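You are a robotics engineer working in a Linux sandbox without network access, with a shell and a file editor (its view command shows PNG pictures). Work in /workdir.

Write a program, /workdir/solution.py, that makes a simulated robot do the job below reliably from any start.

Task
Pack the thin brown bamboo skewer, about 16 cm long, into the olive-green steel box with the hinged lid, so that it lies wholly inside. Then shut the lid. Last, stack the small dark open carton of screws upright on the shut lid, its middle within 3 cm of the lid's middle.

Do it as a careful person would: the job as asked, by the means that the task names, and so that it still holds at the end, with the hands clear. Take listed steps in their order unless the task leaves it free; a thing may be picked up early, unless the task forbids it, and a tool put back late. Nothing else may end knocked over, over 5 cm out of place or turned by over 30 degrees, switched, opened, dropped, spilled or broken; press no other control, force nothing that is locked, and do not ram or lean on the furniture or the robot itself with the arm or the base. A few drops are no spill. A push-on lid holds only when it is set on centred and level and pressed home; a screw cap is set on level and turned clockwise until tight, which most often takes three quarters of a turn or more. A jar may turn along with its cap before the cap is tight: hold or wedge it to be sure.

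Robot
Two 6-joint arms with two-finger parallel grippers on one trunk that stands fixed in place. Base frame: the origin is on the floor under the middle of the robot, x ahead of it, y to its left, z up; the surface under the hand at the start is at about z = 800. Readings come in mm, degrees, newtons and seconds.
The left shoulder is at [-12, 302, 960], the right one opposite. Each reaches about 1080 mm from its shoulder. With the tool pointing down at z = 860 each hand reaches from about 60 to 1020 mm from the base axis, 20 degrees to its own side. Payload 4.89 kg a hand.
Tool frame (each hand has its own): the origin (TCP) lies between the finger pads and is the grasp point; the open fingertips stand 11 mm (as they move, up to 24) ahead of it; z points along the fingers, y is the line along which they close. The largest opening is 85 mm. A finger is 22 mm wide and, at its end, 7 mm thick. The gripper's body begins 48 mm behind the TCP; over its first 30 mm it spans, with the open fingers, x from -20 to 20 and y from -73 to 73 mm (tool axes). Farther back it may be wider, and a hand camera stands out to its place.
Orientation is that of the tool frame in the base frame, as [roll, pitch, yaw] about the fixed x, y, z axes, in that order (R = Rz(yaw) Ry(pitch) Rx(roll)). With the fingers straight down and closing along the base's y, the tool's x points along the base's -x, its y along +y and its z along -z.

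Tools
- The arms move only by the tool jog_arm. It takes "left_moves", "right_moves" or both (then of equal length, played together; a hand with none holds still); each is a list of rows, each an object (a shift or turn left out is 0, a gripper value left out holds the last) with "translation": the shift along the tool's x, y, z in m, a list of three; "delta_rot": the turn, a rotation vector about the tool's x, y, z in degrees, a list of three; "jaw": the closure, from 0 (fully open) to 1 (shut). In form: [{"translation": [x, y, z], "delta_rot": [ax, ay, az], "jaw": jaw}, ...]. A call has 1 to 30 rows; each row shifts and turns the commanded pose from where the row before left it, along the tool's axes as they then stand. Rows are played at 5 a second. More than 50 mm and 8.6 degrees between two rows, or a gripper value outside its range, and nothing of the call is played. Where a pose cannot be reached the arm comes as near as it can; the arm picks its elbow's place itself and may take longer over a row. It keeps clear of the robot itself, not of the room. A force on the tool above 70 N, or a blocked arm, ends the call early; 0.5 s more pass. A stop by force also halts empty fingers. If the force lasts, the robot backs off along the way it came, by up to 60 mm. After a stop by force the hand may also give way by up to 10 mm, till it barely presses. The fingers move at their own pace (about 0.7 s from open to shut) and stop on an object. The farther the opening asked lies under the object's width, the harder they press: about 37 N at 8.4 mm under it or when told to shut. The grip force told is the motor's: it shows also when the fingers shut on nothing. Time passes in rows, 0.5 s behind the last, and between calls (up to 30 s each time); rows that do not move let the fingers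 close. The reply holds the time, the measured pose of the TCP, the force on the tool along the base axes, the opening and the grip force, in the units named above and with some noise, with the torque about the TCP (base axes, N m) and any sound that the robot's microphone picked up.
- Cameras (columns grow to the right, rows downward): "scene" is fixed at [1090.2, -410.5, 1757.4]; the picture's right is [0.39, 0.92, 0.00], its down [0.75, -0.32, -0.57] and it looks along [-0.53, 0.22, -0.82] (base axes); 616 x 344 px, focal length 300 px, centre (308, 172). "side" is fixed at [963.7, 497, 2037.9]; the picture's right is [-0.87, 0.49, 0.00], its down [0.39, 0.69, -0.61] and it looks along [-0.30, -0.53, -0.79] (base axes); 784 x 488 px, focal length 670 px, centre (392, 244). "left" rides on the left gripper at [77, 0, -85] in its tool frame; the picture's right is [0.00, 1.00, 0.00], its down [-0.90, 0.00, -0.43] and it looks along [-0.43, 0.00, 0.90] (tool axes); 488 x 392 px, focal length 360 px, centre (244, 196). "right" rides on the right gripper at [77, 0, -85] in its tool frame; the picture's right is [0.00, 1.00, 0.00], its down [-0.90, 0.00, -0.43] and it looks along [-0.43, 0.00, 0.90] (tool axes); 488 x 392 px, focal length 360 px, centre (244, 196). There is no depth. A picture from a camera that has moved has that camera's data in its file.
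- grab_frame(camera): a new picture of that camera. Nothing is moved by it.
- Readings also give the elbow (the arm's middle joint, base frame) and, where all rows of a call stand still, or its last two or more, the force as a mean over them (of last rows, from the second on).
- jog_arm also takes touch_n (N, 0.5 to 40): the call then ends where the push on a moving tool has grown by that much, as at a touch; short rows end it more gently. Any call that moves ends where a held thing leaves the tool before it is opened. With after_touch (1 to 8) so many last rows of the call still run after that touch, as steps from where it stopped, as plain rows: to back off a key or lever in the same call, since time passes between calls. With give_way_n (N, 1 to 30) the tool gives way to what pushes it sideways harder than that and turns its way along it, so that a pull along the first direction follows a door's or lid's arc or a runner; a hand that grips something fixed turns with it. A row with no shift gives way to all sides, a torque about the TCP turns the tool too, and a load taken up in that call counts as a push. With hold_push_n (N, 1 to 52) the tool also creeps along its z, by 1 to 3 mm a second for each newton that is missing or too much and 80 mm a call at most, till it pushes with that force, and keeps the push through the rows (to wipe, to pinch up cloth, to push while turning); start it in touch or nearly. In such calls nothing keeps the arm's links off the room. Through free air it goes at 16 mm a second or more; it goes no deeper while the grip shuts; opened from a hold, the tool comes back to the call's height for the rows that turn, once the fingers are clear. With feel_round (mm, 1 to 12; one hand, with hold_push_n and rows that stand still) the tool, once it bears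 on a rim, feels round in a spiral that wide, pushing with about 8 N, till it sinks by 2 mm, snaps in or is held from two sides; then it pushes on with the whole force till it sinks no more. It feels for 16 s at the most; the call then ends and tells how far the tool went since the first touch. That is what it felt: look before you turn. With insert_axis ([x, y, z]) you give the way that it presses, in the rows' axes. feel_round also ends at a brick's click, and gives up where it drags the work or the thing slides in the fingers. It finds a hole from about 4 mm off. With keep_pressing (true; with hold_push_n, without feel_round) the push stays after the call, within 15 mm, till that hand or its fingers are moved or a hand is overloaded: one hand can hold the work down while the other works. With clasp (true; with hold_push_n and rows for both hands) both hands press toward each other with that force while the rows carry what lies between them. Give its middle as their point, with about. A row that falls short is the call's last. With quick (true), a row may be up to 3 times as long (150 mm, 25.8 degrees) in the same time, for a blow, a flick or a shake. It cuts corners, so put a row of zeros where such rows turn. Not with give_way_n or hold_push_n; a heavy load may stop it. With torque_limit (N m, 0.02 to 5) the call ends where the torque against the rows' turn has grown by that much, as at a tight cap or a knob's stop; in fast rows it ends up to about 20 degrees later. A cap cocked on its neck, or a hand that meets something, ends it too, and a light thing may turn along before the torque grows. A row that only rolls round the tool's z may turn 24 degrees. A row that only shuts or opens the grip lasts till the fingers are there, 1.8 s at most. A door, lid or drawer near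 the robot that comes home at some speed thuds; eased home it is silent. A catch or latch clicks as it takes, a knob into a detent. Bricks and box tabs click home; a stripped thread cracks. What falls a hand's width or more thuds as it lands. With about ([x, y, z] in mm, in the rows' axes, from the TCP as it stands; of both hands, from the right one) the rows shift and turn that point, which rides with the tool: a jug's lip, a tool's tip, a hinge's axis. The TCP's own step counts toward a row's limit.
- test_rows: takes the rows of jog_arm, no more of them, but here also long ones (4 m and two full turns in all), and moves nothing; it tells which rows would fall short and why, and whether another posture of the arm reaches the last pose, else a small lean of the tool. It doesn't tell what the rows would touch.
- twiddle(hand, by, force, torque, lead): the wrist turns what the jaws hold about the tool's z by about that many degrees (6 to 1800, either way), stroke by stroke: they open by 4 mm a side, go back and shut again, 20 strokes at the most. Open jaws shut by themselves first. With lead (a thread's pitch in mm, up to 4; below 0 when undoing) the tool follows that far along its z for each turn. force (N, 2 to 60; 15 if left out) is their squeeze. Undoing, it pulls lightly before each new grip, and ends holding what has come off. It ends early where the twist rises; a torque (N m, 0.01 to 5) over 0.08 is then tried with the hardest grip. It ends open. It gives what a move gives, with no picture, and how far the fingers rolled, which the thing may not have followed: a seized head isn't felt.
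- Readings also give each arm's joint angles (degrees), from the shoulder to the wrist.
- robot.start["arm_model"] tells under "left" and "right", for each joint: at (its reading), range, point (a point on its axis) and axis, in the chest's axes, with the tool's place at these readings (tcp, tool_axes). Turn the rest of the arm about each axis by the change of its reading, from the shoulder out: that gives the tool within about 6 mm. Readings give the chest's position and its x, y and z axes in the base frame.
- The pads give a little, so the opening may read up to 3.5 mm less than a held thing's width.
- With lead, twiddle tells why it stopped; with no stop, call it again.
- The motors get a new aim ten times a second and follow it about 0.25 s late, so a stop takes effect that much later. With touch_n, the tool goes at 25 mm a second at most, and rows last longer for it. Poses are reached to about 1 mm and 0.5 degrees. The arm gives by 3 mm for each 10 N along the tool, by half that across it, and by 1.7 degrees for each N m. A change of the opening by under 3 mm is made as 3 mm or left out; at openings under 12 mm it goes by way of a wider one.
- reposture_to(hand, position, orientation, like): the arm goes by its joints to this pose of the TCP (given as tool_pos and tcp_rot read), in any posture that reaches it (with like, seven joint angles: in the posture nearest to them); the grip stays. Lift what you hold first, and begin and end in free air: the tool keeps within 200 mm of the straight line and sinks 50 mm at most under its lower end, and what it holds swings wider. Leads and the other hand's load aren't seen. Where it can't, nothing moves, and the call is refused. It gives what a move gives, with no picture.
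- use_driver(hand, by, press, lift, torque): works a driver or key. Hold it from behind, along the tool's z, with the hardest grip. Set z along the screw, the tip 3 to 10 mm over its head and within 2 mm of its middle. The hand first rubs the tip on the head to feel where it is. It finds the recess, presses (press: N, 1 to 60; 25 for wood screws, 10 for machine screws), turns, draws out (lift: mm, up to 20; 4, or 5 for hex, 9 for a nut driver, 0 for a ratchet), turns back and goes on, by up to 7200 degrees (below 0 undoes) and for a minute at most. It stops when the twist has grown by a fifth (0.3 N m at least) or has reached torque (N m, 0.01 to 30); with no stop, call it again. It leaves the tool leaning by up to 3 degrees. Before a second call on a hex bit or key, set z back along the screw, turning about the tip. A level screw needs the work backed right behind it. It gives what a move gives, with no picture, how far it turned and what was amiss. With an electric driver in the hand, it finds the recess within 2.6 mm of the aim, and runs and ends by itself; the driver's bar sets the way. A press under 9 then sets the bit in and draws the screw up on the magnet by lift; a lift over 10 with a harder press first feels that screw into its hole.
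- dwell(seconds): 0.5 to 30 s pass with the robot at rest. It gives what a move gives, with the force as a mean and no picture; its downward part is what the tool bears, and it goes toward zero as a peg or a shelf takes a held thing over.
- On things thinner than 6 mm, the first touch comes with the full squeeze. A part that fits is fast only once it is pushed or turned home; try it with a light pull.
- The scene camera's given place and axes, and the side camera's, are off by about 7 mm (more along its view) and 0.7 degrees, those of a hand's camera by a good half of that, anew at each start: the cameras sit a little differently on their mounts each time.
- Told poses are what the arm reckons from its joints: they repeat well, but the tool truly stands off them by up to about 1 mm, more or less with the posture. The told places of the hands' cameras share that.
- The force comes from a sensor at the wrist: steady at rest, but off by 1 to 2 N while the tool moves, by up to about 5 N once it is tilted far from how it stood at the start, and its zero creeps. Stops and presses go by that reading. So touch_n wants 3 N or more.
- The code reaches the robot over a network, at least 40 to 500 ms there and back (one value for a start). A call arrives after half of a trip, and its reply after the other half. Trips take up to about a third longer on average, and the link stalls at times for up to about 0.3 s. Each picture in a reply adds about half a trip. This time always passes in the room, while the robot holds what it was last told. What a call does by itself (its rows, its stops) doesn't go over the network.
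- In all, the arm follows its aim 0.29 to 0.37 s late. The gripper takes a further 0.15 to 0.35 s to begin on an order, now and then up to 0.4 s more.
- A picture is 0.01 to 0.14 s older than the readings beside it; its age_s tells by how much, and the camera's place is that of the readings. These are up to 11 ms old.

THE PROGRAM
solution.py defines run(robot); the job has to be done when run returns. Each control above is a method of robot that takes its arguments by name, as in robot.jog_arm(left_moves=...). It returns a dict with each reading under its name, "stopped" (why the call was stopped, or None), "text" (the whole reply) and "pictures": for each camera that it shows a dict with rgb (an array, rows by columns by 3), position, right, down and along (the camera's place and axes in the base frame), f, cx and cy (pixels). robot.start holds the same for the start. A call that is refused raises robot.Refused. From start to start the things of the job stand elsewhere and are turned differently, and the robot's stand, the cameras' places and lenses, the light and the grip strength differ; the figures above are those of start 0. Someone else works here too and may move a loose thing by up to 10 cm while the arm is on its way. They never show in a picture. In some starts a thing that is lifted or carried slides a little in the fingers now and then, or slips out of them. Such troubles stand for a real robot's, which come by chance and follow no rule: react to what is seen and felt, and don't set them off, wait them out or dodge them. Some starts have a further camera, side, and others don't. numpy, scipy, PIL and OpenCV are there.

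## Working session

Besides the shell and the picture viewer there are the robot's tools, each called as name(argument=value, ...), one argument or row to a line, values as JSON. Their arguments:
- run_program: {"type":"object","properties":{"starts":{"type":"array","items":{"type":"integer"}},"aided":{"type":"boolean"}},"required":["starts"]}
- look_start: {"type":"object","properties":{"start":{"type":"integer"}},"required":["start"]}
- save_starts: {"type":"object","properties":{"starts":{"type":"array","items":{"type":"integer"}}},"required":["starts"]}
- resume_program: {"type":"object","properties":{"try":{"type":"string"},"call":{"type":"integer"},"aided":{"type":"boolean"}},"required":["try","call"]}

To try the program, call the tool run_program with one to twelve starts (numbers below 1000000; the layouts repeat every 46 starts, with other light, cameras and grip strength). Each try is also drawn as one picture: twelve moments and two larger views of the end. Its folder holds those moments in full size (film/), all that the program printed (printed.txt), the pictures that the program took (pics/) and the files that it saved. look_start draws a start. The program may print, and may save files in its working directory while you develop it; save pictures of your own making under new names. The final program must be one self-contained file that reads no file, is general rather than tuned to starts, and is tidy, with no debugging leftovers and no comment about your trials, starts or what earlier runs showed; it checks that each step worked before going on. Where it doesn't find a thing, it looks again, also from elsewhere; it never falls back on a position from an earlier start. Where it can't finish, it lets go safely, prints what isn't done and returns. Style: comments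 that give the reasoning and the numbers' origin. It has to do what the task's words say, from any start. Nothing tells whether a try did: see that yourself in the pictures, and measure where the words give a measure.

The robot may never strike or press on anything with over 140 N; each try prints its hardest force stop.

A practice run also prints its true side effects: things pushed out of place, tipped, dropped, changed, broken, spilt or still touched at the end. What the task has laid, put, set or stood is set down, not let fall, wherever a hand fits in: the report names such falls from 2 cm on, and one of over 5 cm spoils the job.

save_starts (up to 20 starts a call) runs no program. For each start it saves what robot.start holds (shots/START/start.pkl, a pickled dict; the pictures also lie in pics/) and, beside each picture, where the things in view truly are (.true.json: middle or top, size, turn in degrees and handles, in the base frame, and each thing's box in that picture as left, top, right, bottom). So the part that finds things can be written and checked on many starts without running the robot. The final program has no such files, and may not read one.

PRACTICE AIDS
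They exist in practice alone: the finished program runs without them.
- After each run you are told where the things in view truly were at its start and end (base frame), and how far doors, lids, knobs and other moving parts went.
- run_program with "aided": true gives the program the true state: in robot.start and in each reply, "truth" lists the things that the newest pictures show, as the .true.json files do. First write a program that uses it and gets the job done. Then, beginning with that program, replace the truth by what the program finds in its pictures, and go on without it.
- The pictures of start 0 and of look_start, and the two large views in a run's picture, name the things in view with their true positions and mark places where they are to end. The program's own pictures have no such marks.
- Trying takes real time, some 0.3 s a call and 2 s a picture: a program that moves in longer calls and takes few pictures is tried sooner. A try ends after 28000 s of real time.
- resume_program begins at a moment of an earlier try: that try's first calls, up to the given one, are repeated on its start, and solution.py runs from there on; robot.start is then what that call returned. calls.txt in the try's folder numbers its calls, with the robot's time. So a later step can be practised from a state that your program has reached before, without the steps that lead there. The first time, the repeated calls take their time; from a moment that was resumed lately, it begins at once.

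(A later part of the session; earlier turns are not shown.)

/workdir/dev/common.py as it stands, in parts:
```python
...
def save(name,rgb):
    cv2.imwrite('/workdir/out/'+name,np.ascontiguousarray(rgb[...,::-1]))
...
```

View /workdir/runs/041_start32203/film.png

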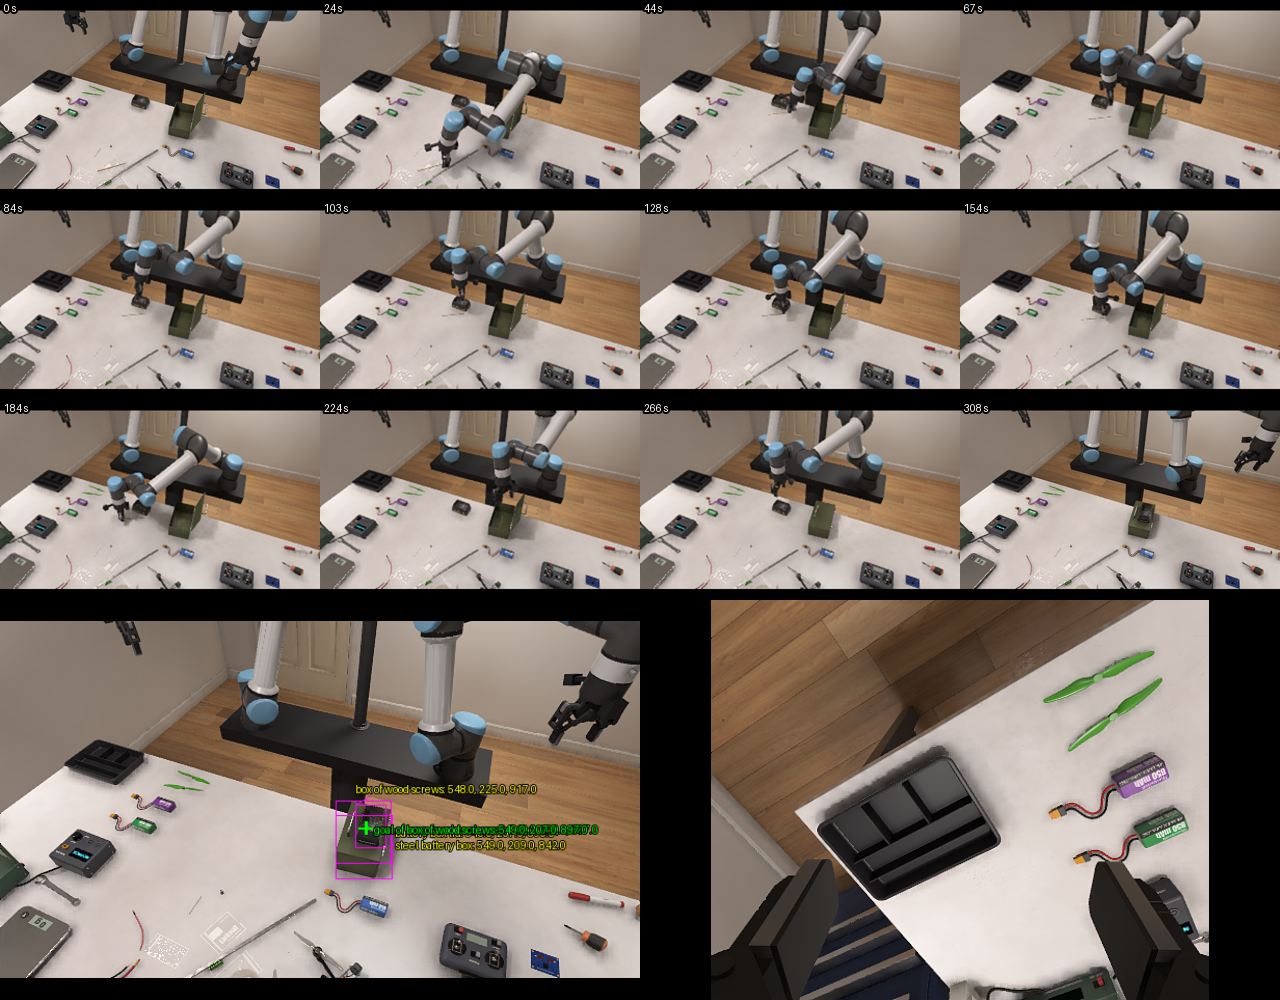

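```bash
cd /workdir/runs/041_start32203 && cut -c1-220 calls.txt | head -90; ls pics | grep png
```

```text
1 2.2 s jog_arm
2 4.5 s jog_arm
3 4.8 s grab_frame
4 8.8 s jog_arm
5 9.1 s grab_frame
6 11.9 s jog_arm
7 12.1 s grab_frame
8 17.6 s jog_arm
9 22.4 s jog_arm
10 22.6 s grab_frame
11 23.7 s jog_arm
12 25.9 s jog_arm
13 28.3 s jog_arm
14 30.5 s jog_arm
15 31.5 s jog_arm
16 33.1 s jog_arm
17 34.5 s jog_arm
18 37.1 s jog_arm
19 41.2 s jog_arm
20 44.4 s jog_arm
21 49.4 s jog_arm
22 50.4 s jog_arm
23 51.4 s jog_arm
24 53.0 s jog_arm
25 57.8 s jog_arm
26 60.1 s jog_arm
27 60.3 s grab_frame
28 66.5 s jog_arm
29 71.6 s jog_arm
30 71.8 s grab_frame
31 74.3 s jog_arm
32 78.0 s jog_arm
33 78.2 s grab_frame
34 83.5 s jog_arm
35 83.8 s grab_frame
36 90.8 s jog_arm
37 95.8 s jog_arm
38 96.0 s grab_frame
39 97.2 s jog_arm
40 99.2 s jog_arm
41 100.4 s jog_arm
42 102.8 s jog_arm
43 109.6 s jog_arm
44 111.3 s jog_arm
45 111.5 s grab_frame
46 118.2 s jog_arm
47 118.4 s grab_frame
48 123.0 s jog_arm
49 128.0 s jog_arm
50 128.2 s grab_frame
51 129.3 s jog_arm
52 131.2 s jog_arm
53 132.4 s jog_arm
54 134.6 s jog_arm
55 137.8 s jog_arm
56 138.1 s grab_frame
57 142.0 s jog_arm
58 142.2 s grab_frame
59 145.2 s jog_arm
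60 150.2 s jog_arm
61 150.4 s grab_frame
62 151.6 s jog_arm
63 153.6 s jog_arm
64 154.8 s jog_arm
65 157.2 s jog_arm
66 159.8 s jog_arm
67 160.0 s grab_frame
68 164.7 s jog_arm
69 164.9 s grab_frame
70 169.3 s jog_arm
71 174.4 s jog_arm
72 174.6 s grab_frame
73 175.7 s jog_arm
74 177.5 s jog_arm
75 179.9 s jog_arm
76 182.1 s jog_arm
77 183.1 s jog_arm
78 184.1 s jog_arm
79 185.1 s jog_arm
80 187.1 s jog_arm
81 188.5 s jog_arm
82 191.3 s jog_arm
83 198.2 s jog_arm
84 202.0 s jog_arm
85 202.2 s grab_frame
86 205.9 s jog_arm
87 210.6 s jog_arm
88 211.7 s jog_arm
89 212.7 s jog_arm
90 213.6 s jog_arm
000_left.png
000_right.png
000_scene.png
000_side.png
003_left.png
006_left.png
008_left.png
012_left.png
035_left.png
040_left.png
044_left.png
047_left.png
052_left.png
061_left.png
064_left.png
068_left.png
075_left.png
077_left.png
081_left.png
088_left.png
091_left.png
095_left.png
110_left.png
122_left.png
124_left.png
126_left.png
138_left.png
140_left.png
144_left.png
153_left.png
164_left.png
```

run_program(
  starts=[32776,32823,32870,32917,32964,33011,33058,33105,33152,33199,33250,33299],
  aided=false,
)

```text
start 32776: the program ran to its end; ended at 270 s after 105 calls; force stops 0; side effects: none; picture: runs/042_start32776/film.png
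truly, at the start (base frame, mm): long bamboo skewer middle [896.0, -34.0, 802.0], turned -51.0 degrees; steel battery box middle [560.0, 40.0, 842.0], turned 13.0 degrees; battery box lid middle [541.0, 121.0, 949.0], turned to 105.0 degrees (shut 0.0, open 105.0); box of wood screws middle [414.0, -209.0, 826.0], turned -90.0 degrees
truly, at the end (base frame, mm): long bamboo skewer middle [559.0, 42.0, 806.0], turned -167.0 degrees; steel battery box middle [561.0, 39.0, 842.0], turned 14.0 degrees; battery box lid middle [561.0, 37.0, 890.0], turned to -0.0 degrees (shut 0.0, open 105.0); box of wood screws middle [558.0, 56.0, 917.0], turned -166.0 degrees
truly, parts that move: battery box lid turns from 0 (shut) to 105 (open) degrees: 105 at the start, -0 to 105 on the way, -0 at the end; front left motor turns from 0 (shut) to 360 (open) degrees: -0 at the start, -0 to -0 on the way, -0 at the end; rear left motor turns from 0 (shut) to 360 (open) degrees: 0 at the start, 0 to 0 on the way, 0 at the end; flight camera turns from 0 (shut) to 50 (open) degrees: 17 at the start, 17 to 17 on the way, 17 at the end; pitch stick turns from -26 (shut) to 26 (open) degrees: 0 at the start, 0 to 0 on the way, 0 at the end
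Setback: what the hand held has slipped out.
Setback: what the hand held has slipped out.
Done: the skewer is packed, the lid shut and the carton stacked on it.

start 32823: the program ran to its end; ended at 239 s after 102 calls; force stops 0; side effects: none; picture: runs/042_start32823/film.png
truly, at the start (base frame, mm): long bamboo skewer middle [896.0, -134.0, 802.0], turned -51.0 degrees; steel battery box middle [508.0, 37.0, 842.0], turned 87.0 degrees; battery box lid middle [425.0, 41.0, 949.0], turned to 105.0 degrees (shut 0.0, open 105.0); box of wood screws middle [501.0, -289.0, 826.0], turned -90.0 degrees; flight battery middle [685.0, 200.0, 814.0], turned -90.0 degrees; arming switch middle [679.0, 420.0, 840.0], slid to 0.0 (shut 0.0, open 10.0); pitch stick middle [723.0, 417.0, 851.0], turned to 0.0 degrees (shut -26.0, open 26.0); red lead of the blue battery middle [696.0, 125.0, 804.0]; black lead of the blue battery middle [706.0, 125.0, 803.0]; blue battery plug middle [685.0, 72.0, 804.0], turned 0.0 degrees; radio power switch middle [727.0, 465.0, 840.0], slid to 0.0 (shut 0.0, open 10.0); beeper switch middle [679.0, 510.0, 840.0], slid to 0.0 (shut 0.0, open 10.0); throttle stick middle [714.0, 503.0, 849.0], turned to -26.0 degrees (shut -26.0, open 26.0); radio transmitter middle [719.0, 460.0, 818.0], turned -90.0 degrees
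truly, at the end (base frame, mm): long bamboo skewer middle [505.0, 37.0, 806.0], turned -95.0 degrees; steel battery box middle [507.0, 37.0, 842.0], turned 88.0 degrees; battery box lid middle [510.0, 37.0, 890.0], turned to -0.0 degrees (shut 0.0, open 105.0); box of wood screws middle [492.0, 39.0, 917.0], turned 88.0 degrees; anticlockwise spare propeller middle [430.0, -560.0, 803.0], turned -96.0 degrees; clockwise spare propeller middle [490.0, -560.0, 803.0], turned -78.0 degrees; marker pen middle [430.0, 760.0, 809.0], turned -80.0 degrees
truly, parts that move: battery box lid turns from 0 (shut) to 105 (open) degrees: 105 at the start, -0 to 105 on the way, -0 at the end; arming switch slides from 0 (shut) to 10 (open) mm: 0 at the start, 0 to 0 on the way, 0 at the end; pitch stick turns from -26 (shut) to 26 (open) degrees: 0 at the start, 0 to 0 on the way, 0 at the end; radio power switch slides from 0 (shut) to 10 (open) mm: 0 at the start, 0 to 0 on the way, 0 at the end; beeper switch slides from 0 (shut) to 10 (open) mm: 0 at the start, 0 to 0 on the way, 0 at the end; throttle stick turns from -26 (shut) to 26 (open) degrees: -26 at the start, -26 to -26 on the way, -26 at the end; front left motor turns from 0 (shut) to 360 (open) degrees: -0 at the start, -0 to -0 on the way, -0 at the end; flight camera turns from 0 (shut) to 50 (open) degrees: 17 at the start, 17 to 17 on the way, 17 at the end
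Setback: what the hand held has slipped out.
Setback: what the hand held has slipped out.
Done: the skewer is packed, the lid shut and the carton stacked on it.

start 32870: the program ran to its end; ended at 147 s after 64 calls; force stops 0; side effects: none; picture: runs/042_start32870/film.png
truly, at the start (base frame, mm): long bamboo skewer middle [846.0, -34.0, 802.0], turned -51.0 degrees; steel battery box middle [460.0, 187.0, 842.0], turned 121.0 degrees; battery box lid middle [389.0, 144.0, 949.0], turned to 104.9 degrees (shut 0.0, open 105.0); box of wood screws middle [441.0, -219.0, 826.0], turned -90.0 degrees; flight battery middle [635.0, 300.0, 814.0], turned -90.0 degrees
truly, at the end (base frame, mm): long bamboo skewer middle [462.0, 187.0, 806.0], turned -59.0 degrees; steel battery box middle [462.0, 189.0, 842.0], turned 122.0 degrees; battery box lid middle [464.0, 190.0, 890.0], turned to -0.0 degrees (shut 0.0, open 105.0); box of wood screws middle [447.0, 182.0, 917.0], turned -58.0 degrees; purple battery plug middle [540.0, -589.0, 804.0], turned 0.0 degrees
truly, parts that move: battery box lid turns from 0 (shut) to 105 (open) degrees: 104.9 at the start, -0 to 105 on the way, -0 at the end; rear left motor turns from 0 (shut) to 360 (open) degrees: 0 at the start, 0 to 0 on the way, 0 at the end; flight camera turns from 0 (shut) to 50 (open) degrees: 17 at the start, 17 to 17 on the way, 17 at the end; front left motor turns from 0 (shut) to 360 (open) degrees: -0 at the start, -0 to -0 on the way, -0 at the end; quadcopter battery connector turns from -10 (shut) to 60 (open) degrees: -0 at the start, -0 to -0 on the way, -0 at the end; charger go key slides from 0 (shut) to 2 (open) mm: -0 at the start, -0 to -0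 on the way, -0 at the end
Done: the skewer is packed, the lid shut and the carton stacked on it.

start 32917: the program ran to its end; ended at 377 s after 154 calls; force stops 0; side effects: none; picture: runs/042_start32917/film.png
truly, at the start (base frame, mm): long bamboo skewer middle [946.0, -134.0, 802.0], turned -51.0 degrees; steel battery box middle [531.0, 433.0, 842.0], turned 128.0 degrees; battery box lid middle [465.0, 382.0, 949.0], turned to 105.0 degrees (shut 0.0, open 105.0); box of wood screws middle [661.0, -182.0, 826.0], turned -90.0 degrees; anticlockwise spare propeller middle [480.0, -560.0, 803.0], turned -96.0 degrees; clockwise spare propeller middle [540.0, -560.0, 803.0], turned -78.0 degrees; flight battery middle [640.0, -560.0, 814.0], turned -90.0 degrees
truly, at the end (base frame, mm): long bamboo skewer middle [532.0, 436.0, 806.0], turned -51.0 degrees; steel battery box middle [531.0, 434.0, 842.0], turned 129.0 degrees; battery box lid middle [533.0, 436.0, 890.0], turned to -0.0 degrees (shut 0.0, open 105.0); box of wood screws middle [518.0, 425.0, 917.0], turned -51.0 degrees; anticlockwise spare propeller middle [480.0, -560.0, 803.0], turned -96.0 degrees; clockwise spare propeller middle [540.0, -560.0, 803.0], turned -78.0 degrees
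truly, parts that move: battery box lid turns from 0 (shut) to 105 (open) degrees: 105 at the start, -0 to 105 on the way, -0 at the end; arming switch slides from 0 (shut) to 10 (open) mm: 0 at the start, 0 to 0 on the way, 0 at the end; beeper switch slides from 0 (shut) to 10 (open) mm: 0 at the start, 0 to 0 on the way, 0 at the end; pitch stick turns from -26 (shut) to 26 (open) degrees: 0 at the start, 0 to 0 on the way, -0 at the end; throttle stick turns from -26 (shut) to 26 (open) degrees: -26 at the start, -26 to -26 on the way, -26 at the end; radio power switch slides from 0 (shut) to 10 (open) mm: 0 at the start, 0 to 0 on the way, 0 at the end; front left motor turns from 0 (shut) to 360 (open) degrees: -0 at the start, -0 to -0 on the way, -0 at the end; rear left motor turns from 0 (shut) to 360 (open) degrees: 0 at the start, 0 to 0 on the way, 0 at the end
Setback: the skewer is no longer where it was seen.
Setback: the skewer is no longer where it was seen.
Setback: the skewer is no longer where it was seen.
Setback: a finger met something beside the carton.
Done: the skewer is packed, the lid shut and the carton stacked on it.

start 32964: the program ran to its end; ended at 170 s after 75 calls; force stops 0; side effects: none; picture: runs/042_start32964/film.png
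truly, at the start (base frame, mm): long bamboo skewer middle [896.0, -34.0, 802.0], turned -51.0 degrees; steel battery box middle [570.0, 123.0, 842.0], turned -81.0 degrees; battery box lid middle [652.0, 136.0, 949.0], turned to 105.0 degrees (shut 0.0, open 105.0); box of wood screws middle [446.0, 81.0, 826.0], turned -90.0 degrees; flight battery middle [685.0, 300.0, 814.0], turned -90.0 degrees; red lead of the blue battery middle [696.0, 224.0, 804.0]; black lead of the blue battery middle [706.0, 225.0, 803.0]; blue battery plug middle [685.0, 171.0, 804.0], turned 0.0 degrees; arming switch middle [679.0, 520.0, 840.0], slid to 0.0 (shut 0.0, open 10.0)
truly, at the end (base frame, mm): long bamboo skewer middle [567.0, 118.0, 806.0], turned 99.0 degrees; steel battery box middle [567.0, 121.0, 842.0], turned -81.0 degrees; battery box lid middle [565.0, 121.0, 890.0], turned to -0.0 degrees (shut 0.0, open 105.0); box of wood screws middle [586.0, 124.0, 917.0], turned -81.0 degrees
truly, parts that move: battery box lid turns from 0 (shut) to 105 (open) degrees: 105 at the start, -0 to 105 on the way, -0 at the end; arming switch slides from 0 (shut) to 10 (open) mm: 0 at the start, 0 to 0 on the way, 0 at the end; front left motor turns from 0 (shut) to 360 (open) degrees: -0 at the start, -0 to -0 on the way, -0 at the end; rear left motor turns from 0 (shut) to 360 (open) degrees: 0 at the start, 0 to 0 on the way, 0 at the end; flight camera turns from 0 (shut) to 50 (open) degrees: 17 at the start, 17 to 17 on the way, 17 at the end; quadcopter battery connector turns from -10 (shut) to 60 (open) degrees: -0 at the start, -0 to -0 on the way, -0 at the end
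Done: the skewer is packed, the lid shut and the carton stacked on it.

start 33011: the program ran to its end; ended at 172 s after 66 calls; force stops 0; side effects: none; picture: runs/042_start33011/film.png
truly, at the start (base frame, mm): long bamboo skewer middle [896.0, -84.0, 802.0], turned -51.0 degrees; steel battery box middle [514.0, 222.0, 842.0], turned 57.0 degrees; battery box lid middle [444.0, 267.0, 949.0], turned to 105.0 degrees (shut 0.0, open 105.0); box of wood screws middle [439.0, -316.0, 826.0], turned -90.0 degrees; arming switch middle [679.0, 470.0, 840.0], slid to 0.0 (shut 0.0, open 10.0)
truly, at the end (base frame, mm): long bamboo skewer middle [515.0, 220.0, 806.0], turned 57.0 degrees; steel battery box middle [515.0, 222.0, 842.0], turned 57.0 degrees; battery box lid middle [517.0, 221.0, 890.0], turned to -0.0 degrees (shut 0.0, open 105.0); box of wood screws middle [501.0, 234.0, 917.0], turned -123.0 degrees; anticlockwise spare propeller middle [430.0, -510.0, 803.0], turned -96.0 degrees; clockwise spare propeller middle [490.0, -510.0, 803.0], turned -78.0 degrees
truly, parts that move: battery box lid turns from 0 (shut) to 105 (open) degrees: 105 at the start, -0 to 105 on the way, -0 at the end; arming switch slides from 0 (shut) to 10 (open) mm: 0 at the start, 0 to 0 on the way, 0 at the end; pitch stick turns from -26 (shut) to 26 (open) degrees: 0 at the start, 0 to 0 on the way, 0 at the end; front left motor turns from 0 (shut) to 360 (open) degrees: -0 at the start, -0 to -0 on the way, -0 at the end; flight camera turns from 0 (shut) to 50 (open) degrees: 17 at the start, 17 to 17 on the way, 17 at the end; front right motor turns from 0 (shut) to 360 (open) degrees: -0 at the start, -0 to -0 on the way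, -0 at the end; charger go key slides from 0 (shut) to 2 (open) mm: -0 at the start, -0 to -0 on the way, -0 at the end
Done: the skewer is packed, the lid shut and the carton stacked on it.

start 33058: the program ran to its end; ended at 203 s after 96 calls; force stops 0; side effects: none; picture: runs/042_start33058/film.png
truly, at the start (base frame, mm): long bamboo skewer middle [896.0, -34.0, 802.0], turned -51.0 degrees; steel battery box middle [527.0, 434.0, 842.0], turned -10.0 degrees; battery box lid middle [542.0, 516.0, 949.0], turned to 105.0 degrees (shut 0.0, open 105.0); box of wood screws middle [495.0, -47.0, 826.0], turned -90.0 degrees; beeper switch middle [679.0, 610.0, 840.0], slid to 0.0 (shut 0.0, open 10.0); pitch stick middle [723.0, 517.0, 851.0], turned to 0.0 degrees (shut -26.0, open 26.0); throttle stick middle [714.0, 603.0, 849.0], turned to -26.0 degrees (shut -26.0, open 26.0); radio power switch middle [727.0, 565.0, 840.0], slid to 0.0 (shut 0.0, open 10.0); radio transmitter middle [719.0, 560.0, 818.0], turned -90.0 degrees
truly, at the end (base frame, mm): long bamboo skewer middle [529.0, 433.0, 806.0], turned 170.0 degrees; steel battery box middle [528.0, 433.0, 842.0], turned -10.0 degrees; battery box lid middle [527.0, 431.0, 890.0], turned to -0.0 degrees (shut 0.0, open 105.0); box of wood screws middle [531.0, 450.0, 917.0], turned -10.0 degrees
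truly, parts that move: battery box lid turns from 0 (shut) to 105 (open) degrees: 105 at the start, 0 to 105 on the way, -0 at the end; beeper switch slides from 0 (shut) to 10 (open) mm: 0 at the start, 0 to 0 on the way, 0 at the end; pitch stick turns from -26 (shut) to 26 (open) degrees: 0 at the start, 0 to 0 on the way, 0 at the end; throttle stick turns from -26 (shut) to 26 (open) degrees: -26 at the start, -26 to -26 on the way, -26 at the end; radio power switch slides from 0 (shut) to 10 (open) mm: 0 at the start, 0 to 0 on the way, 0 at the end; front left motor turns from 0 (shut) to 360 (open) degrees: -0 at the start, -0 to -0 on the way, -0 at the end; rear left motor turns from 0 (shut) to 360 (open) degrees: 0 at the start, 0 to 0 on the way, 0 at the end; flight camera turns from 0 (shut) to 50 (open) degrees: 17 at the start, 17 to 17 on the way, 17 at the end
Setback: what the hand held has slipped out.
Setback: what the hand held has slipped out.
Done: the skewer is packed, the lid shut and the carton stacked on it.

start 33105: the program ran to its end; ended at 226 s after 101 calls; force stops 0; side effects: none; picture: runs/042_start33105/film.png
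truly, at the start (base frame, mm): long bamboo skewer middle [846.0, -84.0, 802.0], turned -51.0 degrees; steel battery box middle [460.0, 68.0, 842.0], turned -103.0 degrees; battery box lid middle [541.0, 50.0, 949.0], turned to 105.0 degrees (shut 0.0, open 105.0); box of wood screws middle [404.0, -175.0, 826.0], turned -90.0 degrees; flight battery middle [635.0, 250.0, 814.0], turned -90.0 degrees; red lead of the blue battery middle [646.0, 175.0, 804.0]; black lead of the blue battery middle [656.0, 175.0, 803.0]; blue battery plug middle [635.0, 122.0, 804.0], turned 0.0 degrees; arming switch middle [629.0, 470.0, 840.0], slid to 0.0 (shut 0.0, open 10.0); pitch stick middle [673.0, 467.0, 851.0], turned to 0.0 degrees (shut -26.0, open 26.0)
truly, at the end (base frame, mm): long bamboo skewer middle [462.0, 69.0, 806.0], turned 76.0 degrees; steel battery box middle [460.0, 68.0, 842.0], turned -102.0 degrees; battery box lid middle [457.0, 69.0, 890.0], turned to -0.0 degrees (shut 0.0, open 105.0); box of wood screws middle [478.0, 62.0, 917.0], turned 78.0 degrees; anticlockwise spare propeller middle [380.0, -510.0, 803.0], turned -96.0 degrees; clockwise spare propeller middle [440.0, -510.0, 803.0], turned -78.0 degrees
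truly, parts that move: battery box lid turns from 0 (shut) to 105 (open) degrees: 105 at the start, -0 to 105 on the way, -0 at the end; arming switch slides from 0 (shut) to 10 (open) mm: 0 at the start, 0 to 0 on the way, 0 at the end; pitch stick turns from -26 (shut) to 26 (open) degrees: 0 at the start, 0 to 0 on the way, 0 at the end; front left motor turns from 0 (shut) to 360 (open) degrees: -0 at the start, -0 to -0 on the way, -0 at the end; rear left motor turns from 0 (shut) to 360 (open) degrees: 0 at the start, 0 to 0 on the way, 0 at the end; flight camera turns from 0 (shut) to 50 (open) degrees: 17 at the start, 17 to 17 on the way, 17 at the end
Setback: what the hand held has slipped out.
Setback: what the hand held has slipped out.
Done: the skewer is packed, the lid shut and the carton stacked on it.

start 33152: the program ran to its end; ended at 150 s after 72 calls; force stops 0; side effects: none; picture: runs/042_start33152/film.png
truly, at the start (base frame, mm): long bamboo skewer middle [846.0, -34.0, 802.0], turned -51.0 degrees; steel battery box middle [438.0, 441.0, 842.0], turned -51.0 degrees; battery box lid middle [503.0, 493.0, 949.0], turned to 105.0 degrees (shut 0.0, open 105.0); box of wood screws middle [426.0, -155.0, 826.0], turned -90.0 degrees; arming switch middle [629.0, 520.0, 840.0], slid to 0.0 (shut 0.0, open 10.0); beeper switch middle [629.0, 610.0, 840.0], slid to 0.0 (shut 0.0, open 10.0); throttle stick middle [664.0, 603.0, 849.0], turned to -26.0 degrees (shut -26.0, open 26.0)
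truly, at the end (base frame, mm): long bamboo skewer middle [442.0, 445.0, 806.0], turned 130.0 degrees; steel battery box middle [442.0, 443.0, 842.0], turned -50.0 degrees; battery box lid middle [440.0, 441.0, 890.0], turned to -0.0 degrees (shut 0.0, open 105.0); box of wood screws middle [455.0, 454.0, 917.0], turned 131.0 degrees; purple battery plug middle [540.0, -589.0, 804.0], turned 0.0 degrees
truly, parts that move: battery box lid turns from 0 (shut) to 105 (open) degrees: 105 at the start, -0 to 105 on the way, -0 at the end; arming switch slides from 0 (shut) to 10 (open) mm: 0 at the start, 0 to 0 on the way, 0 at the end; beeper switch slides from 0 (shut) to 10 (open) mm: 0 at the start, 0 to 0 on the way, 0 at the end; throttle stick turns from -26 (shut) to 26 (open) degrees: -26 at the start, -26 to -26 on the way, -26 at the end; pitch stick turns from -26 (shut) to 26 (open) degrees: 0 at the start, 0 to 0 on the way, 0 at the end; radio power switch slides from 0 (shut) to 10 (open) mm: 0 at the start, 0 to 0 on the way, 0 at the end; front left motor turns from 0 (shut) to 360 (open) degrees: -0 at the start, -0 to -0 on the way, -0 at the end; rear left motor turns from 0 (shut) to 360 (open) degrees: 0 at the start, 0 to 0 on the way, 0 at the end
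Done: the skewer is packed, the lid shut and the carton stacked on it.

start 33199: the program ran to its end; ended at 164 s after 67 calls; force stops 0; side effects: none; picture: runs/042_start33199/film.png
truly, at the start (base frame, mm): long bamboo skewer middle [946.0, -134.0, 802.0], turned -51.0 degrees; steel battery box middle [580.0, 169.0, 842.0], turned -68.0 degrees; battery box lid middle [657.0, 200.0, 949.0], turned to 105.0 degrees (shut 0.0, open 105.0); box of wood screws middle [616.0, -258.0, 826.0], turned -90.0 degrees
truly, at the end (base frame, mm): long bamboo skewer middle [577.0, 168.0, 806.0], turned 112.0 degrees; steel battery box middle [577.0, 169.0, 842.0], turned -68.0 degrees; battery box lid middle [575.0, 168.0, 890.0], turned to -0.0 degrees (shut 0.0, open 105.0); box of wood screws middle [593.0, 174.0, 917.0], turned 112.0 degrees; anticlockwise spare propeller middle [480.0, -560.0, 803.0], turned -96.0 degrees; clockwise spare propeller middle [540.0, -560.0, 803.0], turned -78.0 degrees; marker pen middle [480.0, 760.0, 809.0], turned -80.0 degrees
truly, parts that move: battery box lid turns from 0 (shut) to 105 (open) degrees: 105 at the start, -0 to 105 on the way, -0 at the end; arming switch slides from 0 (shut) to 10 (open) mm: 0 at the start, 0 to 0 on the way, 0 at the end; pitch stick turns from -26 (shut) to 26 (open) degrees: 0 at the start, 0 to 0 on the way, 0 at the end; front left motor turns from 0 (shut) to 360 (open) degrees: -0 at the start, -0 to -0 on the way, -0 at the end; flight camera turns from 0 (shut) to 50 (open) degrees: 17 at the start, 17 to 17 on the way, 17 at the end; radio power switch slides from 0 (shut) to 10 (open) mm: 0 at the start, 0 to 0 on the way, 0 at the end; beeper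 switch slides from 0 (shut) to 10 (open) mm: 0 at the start, 0 to 0 on the way, 0 at the end; throttle stick turns from -26 (shut) to 26 (open) degrees: -26 at the start, -26 to -26 on the way, -26 at the end
Done: the skewer is packed, the lid shut and the carton stacked on it.

start 33250: the program ran to its end; ended at 175 s after 70 calls; force stops 0; side effects: none; picture: runs/042_start33250/film.png
truly, at the start (base frame, mm): long bamboo skewer middle [896.0, -84.0, 802.0], turned -51.0 degrees; steel battery box middle [544.0, 97.0, 842.0], turned 49.0 degrees; battery box lid middle [481.0, 151.0, 949.0], turned to 105.0 degrees (shut 0.0, open 105.0); box of wood screws middle [607.0, -363.0, 826.0], turned -90.0 degrees
truly, at the end (base frame, mm): long bamboo skewer middle [544.0, 97.0, 806.0], turned -132.0 degrees; steel battery box middle [546.0, 96.0, 842.0], turned 50.0 degrees; battery box lid middle [547.0, 95.0, 890.0], turned to -0.0 degrees (shut 0.0, open 105.0); box of wood screws middle [534.0, 109.0, 917.0], turned -130.0 degrees; anticlockwise spare propeller middle [430.0, -510.0, 803.0], turned -96.0 degrees; clockwise spare propeller middle [490.0, -510.0, 803.0], turned -78.0 degrees
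truly, parts that move: battery box lid turns from 0 (shut) to 105 (open) degrees: 105 at the start, -0 to 105 on the way, -0 at the end; front left motor turns from 0 (shut) to 360 (open) degrees: -0 at the start, -0 to -0 on the way, -0 at the end; flight camera turns from 0 (shut) to 50 (open) degrees: 17 at the start, 17 to 17 on the way, 17 at the end; pitch stick turns from -26 (shut) to 26 (open) degrees: 0 at the start, 0 to 0 on the way, 0 at the end; quadcopter battery connector turns from -10 (shut) to 60 (open) degrees: -0 at the start, -0 to -0 on the way, -0 at the end; charger go key slides from 0 (shut) to 2 (open) mm: -0 at the start, -0 to -0 on the way, -0 at the end; charger mode dial turns from 0 (shut) to 120 (open) degrees: 120 at the start, 120 to 120 on the way, 120 at the end
Done: the skewer is packed, the lid shut and the carton stacked on it.

start 33299: the program ran to its end; ended at 137 s after 64 calls; force stops 0; side effects: none; picture: runs/042_start33299/film.png
truly, at the start (base frame, mm): long bamboo skewer middle [846.0, -84.0, 802.0], turned -51.0 degrees; steel battery box middle [400.0, 48.0, 842.0], turned -84.0 degrees; battery box lid middle [483.0, 56.0, 949.0], turned to 105.0 degrees (shut 0.0, open 105.0); box of wood screws middle [460.0, -357.0, 826.0], turned -90.0 degrees; flight battery middle [635.0, 250.0, 814.0], turned -90.0 degrees; red lead of the blue battery middle [646.0, 174.0, 804.0]; blue battery plug middle [635.0, 121.0, 804.0], turned 0.0 degrees; black lead of the blue battery middle [656.0, 175.0, 803.0]; arming switch middle [629.0, 470.0, 840.0], slid to 0.0 (shut 0.0, open 10.0); pitch stick middle [673.0, 467.0, 851.0], turned to 0.0 degrees (shut -26.0, open 26.0); front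 left propeller middle [809.0, 157.0, 835.0], turned -90.0 degrees; flight camera middle [818.0, 257.0, 842.0], turned to 17.0 degrees (shut 0.0, open 50.0)
truly, at the end (base frame, mm): long bamboo skewer middle [400.0, 48.0, 806.0], turned 96.0 degrees; steel battery box middle [399.0, 47.0, 842.0], turned -83.0 degrees; battery box lid middle [397.0, 47.0, 890.0], turned to -0.0 degrees (shut 0.0, open 105.0); box of wood screws middle [416.0, 48.0, 917.0], turned -83.0 degrees; anticlockwise spare propeller middle [380.0, -510.0, 803.0], turned -96.0 degrees; clockwise spare propeller middle [440.0, -510.0, 803.0], turned -78.0 degrees; purple battery plug middle [540.0, -639.0, 804.0], turned 0.0 degrees
truly, parts that move: battery box lid turns from 0 (shut) to 105 (open) degrees: 105 at the start, -0 to 105 on the way, -0 at the end; arming switch slides from 0 (shut) to 10 (open) mm: 0 at the start, 0 to 0 on the way, 0 at the end; pitch stick turns from -26 (shut) to 26 (open) degrees: 0 at the start, 0 to 0 on the way, 0 at the end; flight camera turns from 0 (shut) to 50 (open) degrees: 17 at the start, 17 to 17 on the way, 17 at the end; front left motor turns from 0 (shut) to 360 (open) degrees: -0 at the start, -0 to -0 on the way, -0 at the end; rear left motor turns from 0 (shut) to 360 (open) degrees: 0 at the start, 0 to 0 on the way, 0 at the end; charger go key slides from 0 (shut) to 2 (open) mm: -0 at the start, -0 to -0 on the way, -0 at the end; charger end key slides from 0 (shut) to 2 (open) mm: -0 at the start, -0 to -0 on the way, -0 at the end
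Done: the skewer is packed, the lid shut and the carton stacked on it.
```

```bash
cd /workdir && cat dev/m.py | head -30; ls runs/042_start32917/pics | grep png; python3 - <<'E'
from PIL import Image, ImageDraw
import glob
def sheet(run, names, out, cols=4):
    ims=[]
    for n in names:
        im=Image.open(f'runs/{run}/pics/{n}.png').convert('RGB'); ImageDraw.Draw(im).text((4,4),n,fill=(255,0,0)); ims.append(im)
    w,h=ims[0].size
    S=Image.new('RGB',(w*cols,h*((len(ims)+cols-1)//cols)))
    for i,im in enumerate(ims): S.paste(im,((i%cols)*w,(i//cols)*h))
    S.save(out)
sheet('041_start32203',['008_left','035_left','040_left','044_left','047_left','052_left','064_left','068_left','077_left','081_left','091_left','095_left'],'/tmp/s32203.png')
E
```

```text
from common import *
import sys
ims=[]
for a in sys.argv[1:]:
    if '_' in a: G=grabs(a); run=a; continue
    k=[k for k in G if int(k[1:].split('_')[0])==int(a)][0]
    ims.append(label(list(G[k]['pictures'].values())[0]['rgb'],run[4:]+' '+k))
save('m.png',montage(ims,min(4,len(ims))))
000_left.png
000_right.png
000_scene.png
000_side.png
003_left.png
006_left.png
008_left.png
012_right.png
016_left.png
019_left.png
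021_left.png
025_right.png
028_right.png
030_right.png
035_right.png
056_right.png
063_left.png
067_left.png
071_left.png
075_left.png
080_left.png
083_left.png
086_left.png
092_left.png
094_left.png
098_left.png
110_left.png
119_left.png
123_left.png
125_left.png
129_left.png
140_left.png
143_left.png
146_right.png
150_left.png
153_left.png
160_left.png
162_left.png
164_left.png
169_left.png
178_left.png
188_left.png
```

View /tmp/s32203.png

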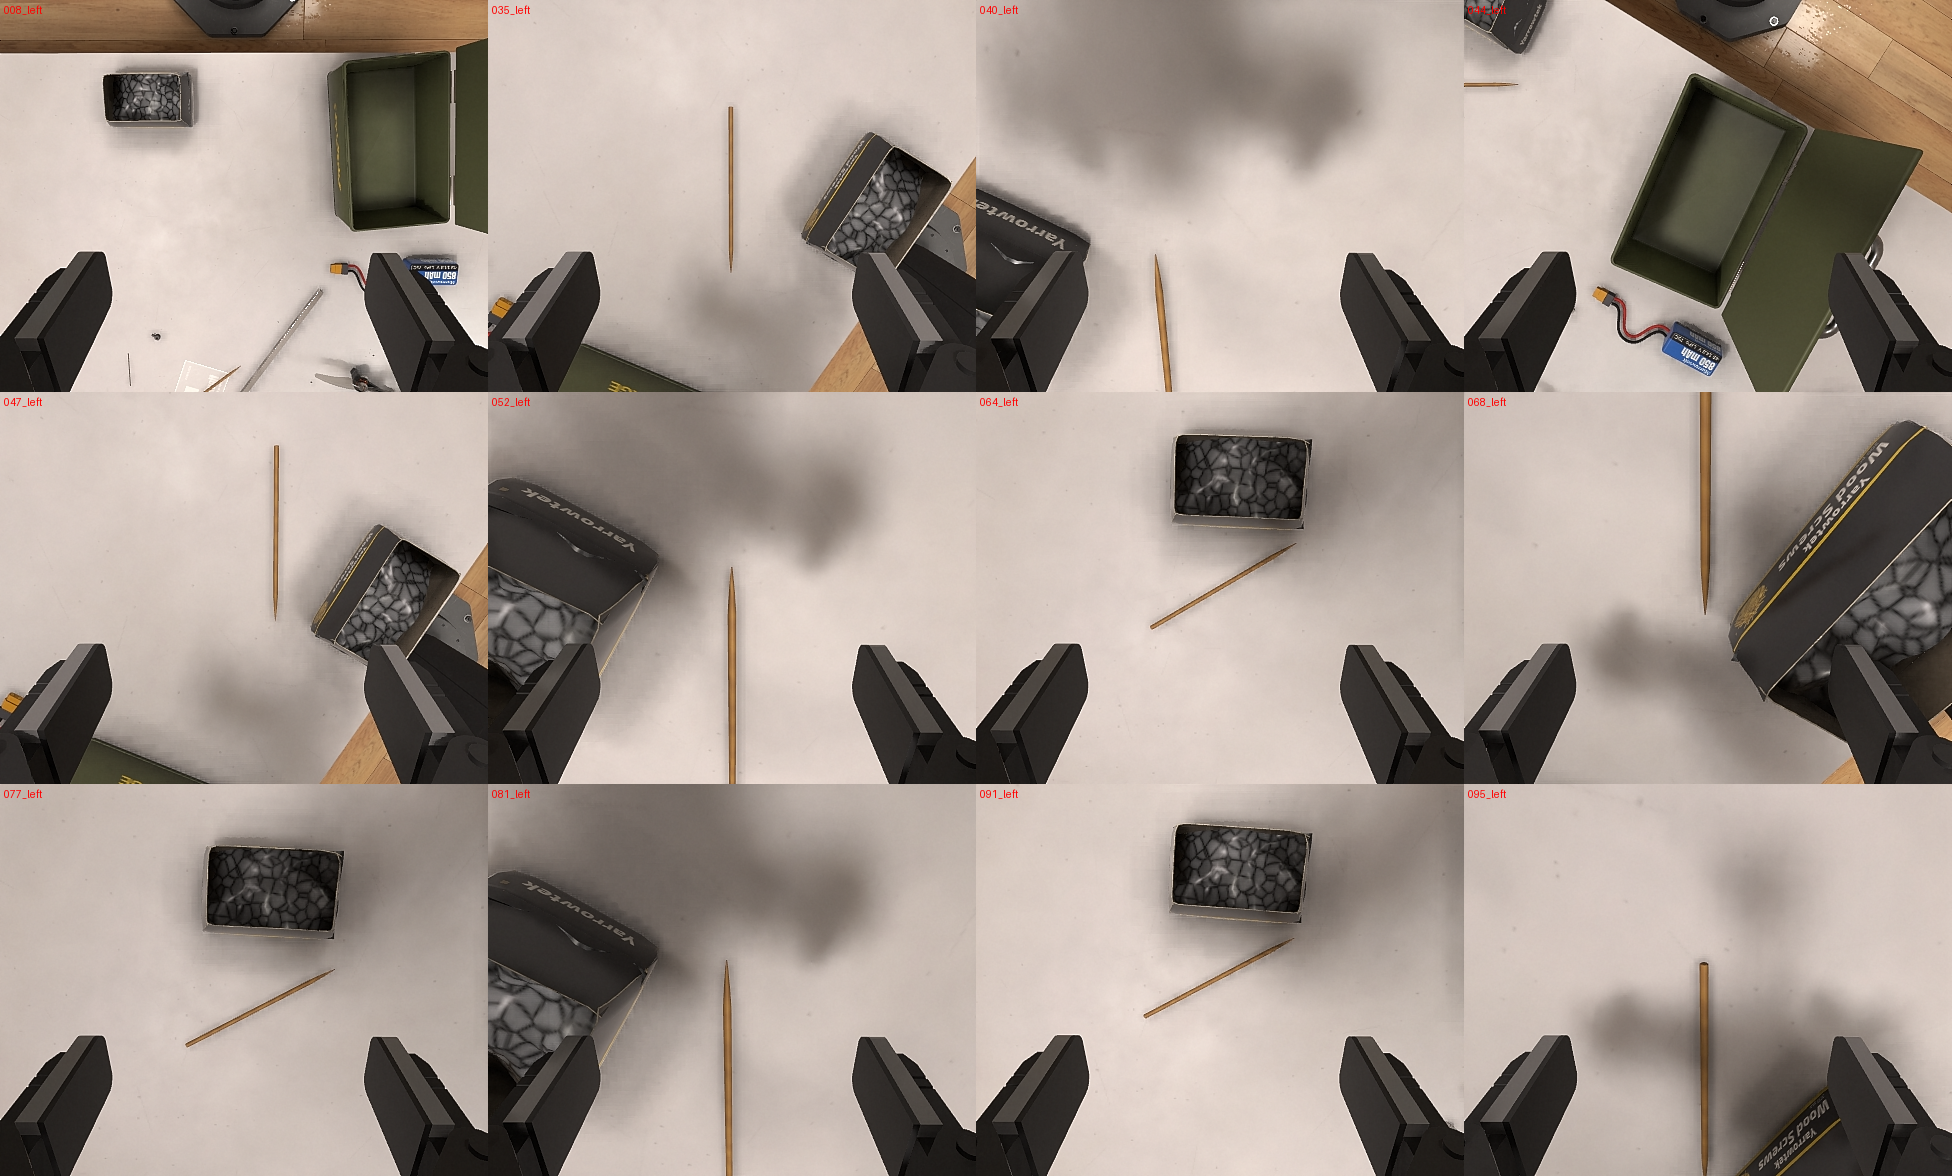

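View /workdir/runs/042_start32917/film.png

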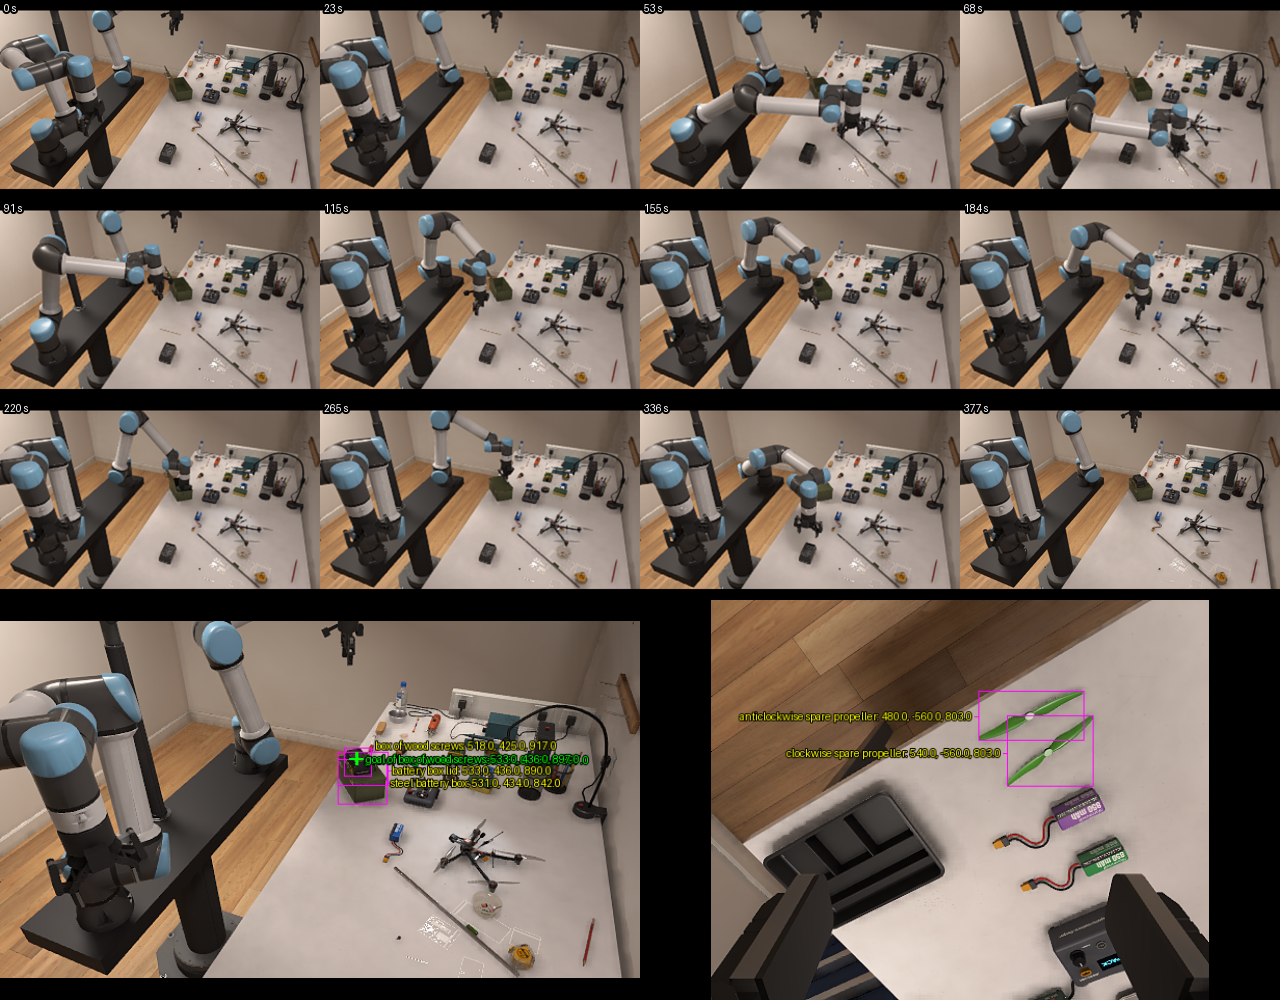

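```bash
cd /workdir && python3 - <<'E'
from PIL import Image, ImageDraw
def sheet(run, names, out, cols=4):
    ims=[]
    for n in names:
        im=Image.open(f'runs/{run}/pics/{n}.png').convert('RGB'); ImageDraw.Draw(im).text((4,4),n,fill=(255,0,0)); ims.append(im)
    w,h=ims[0].size
    S=Image.new('RGB',(w*cols,h*((len(ims)+cols-1)//cols)))
    for i,im in enumerate(ims): S.paste(im,((i%cols)*w,(i//cols)*h))
    S.save(out)
sheet('042_start32917',['008_left','012_right','025_right','028_right','035_right','056_right','063_left','071_left','075_left','083_left','086_left','094_left','098_left','146_right','153_left','169_left'],'/tmp/s32917.png')
E
cat runs/042_start32917/pics/012_right.json; cat runs/042_start32917/printed.txt
```

```text
{"position": [443.2, -333.1, 1312.1], "right": [0.4993, 0.8664, -0.0051], "down": [0.8532, -0.4907, 0.1768], "along": [0.1507, -0.0927, -0.9843], "f": 359.9, "cx": 244.0, "cy": 196.0, "age_s": 0.017}Setback: the skewer is no longer where it was seen.
Setback: the skewer is no longer where it was seen.
Setback: the skewer is no longer where it was seen.
Setback: a finger met something beside the carton.
Done: the skewer is packed, the lid shut and the carton stacked on it.
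```

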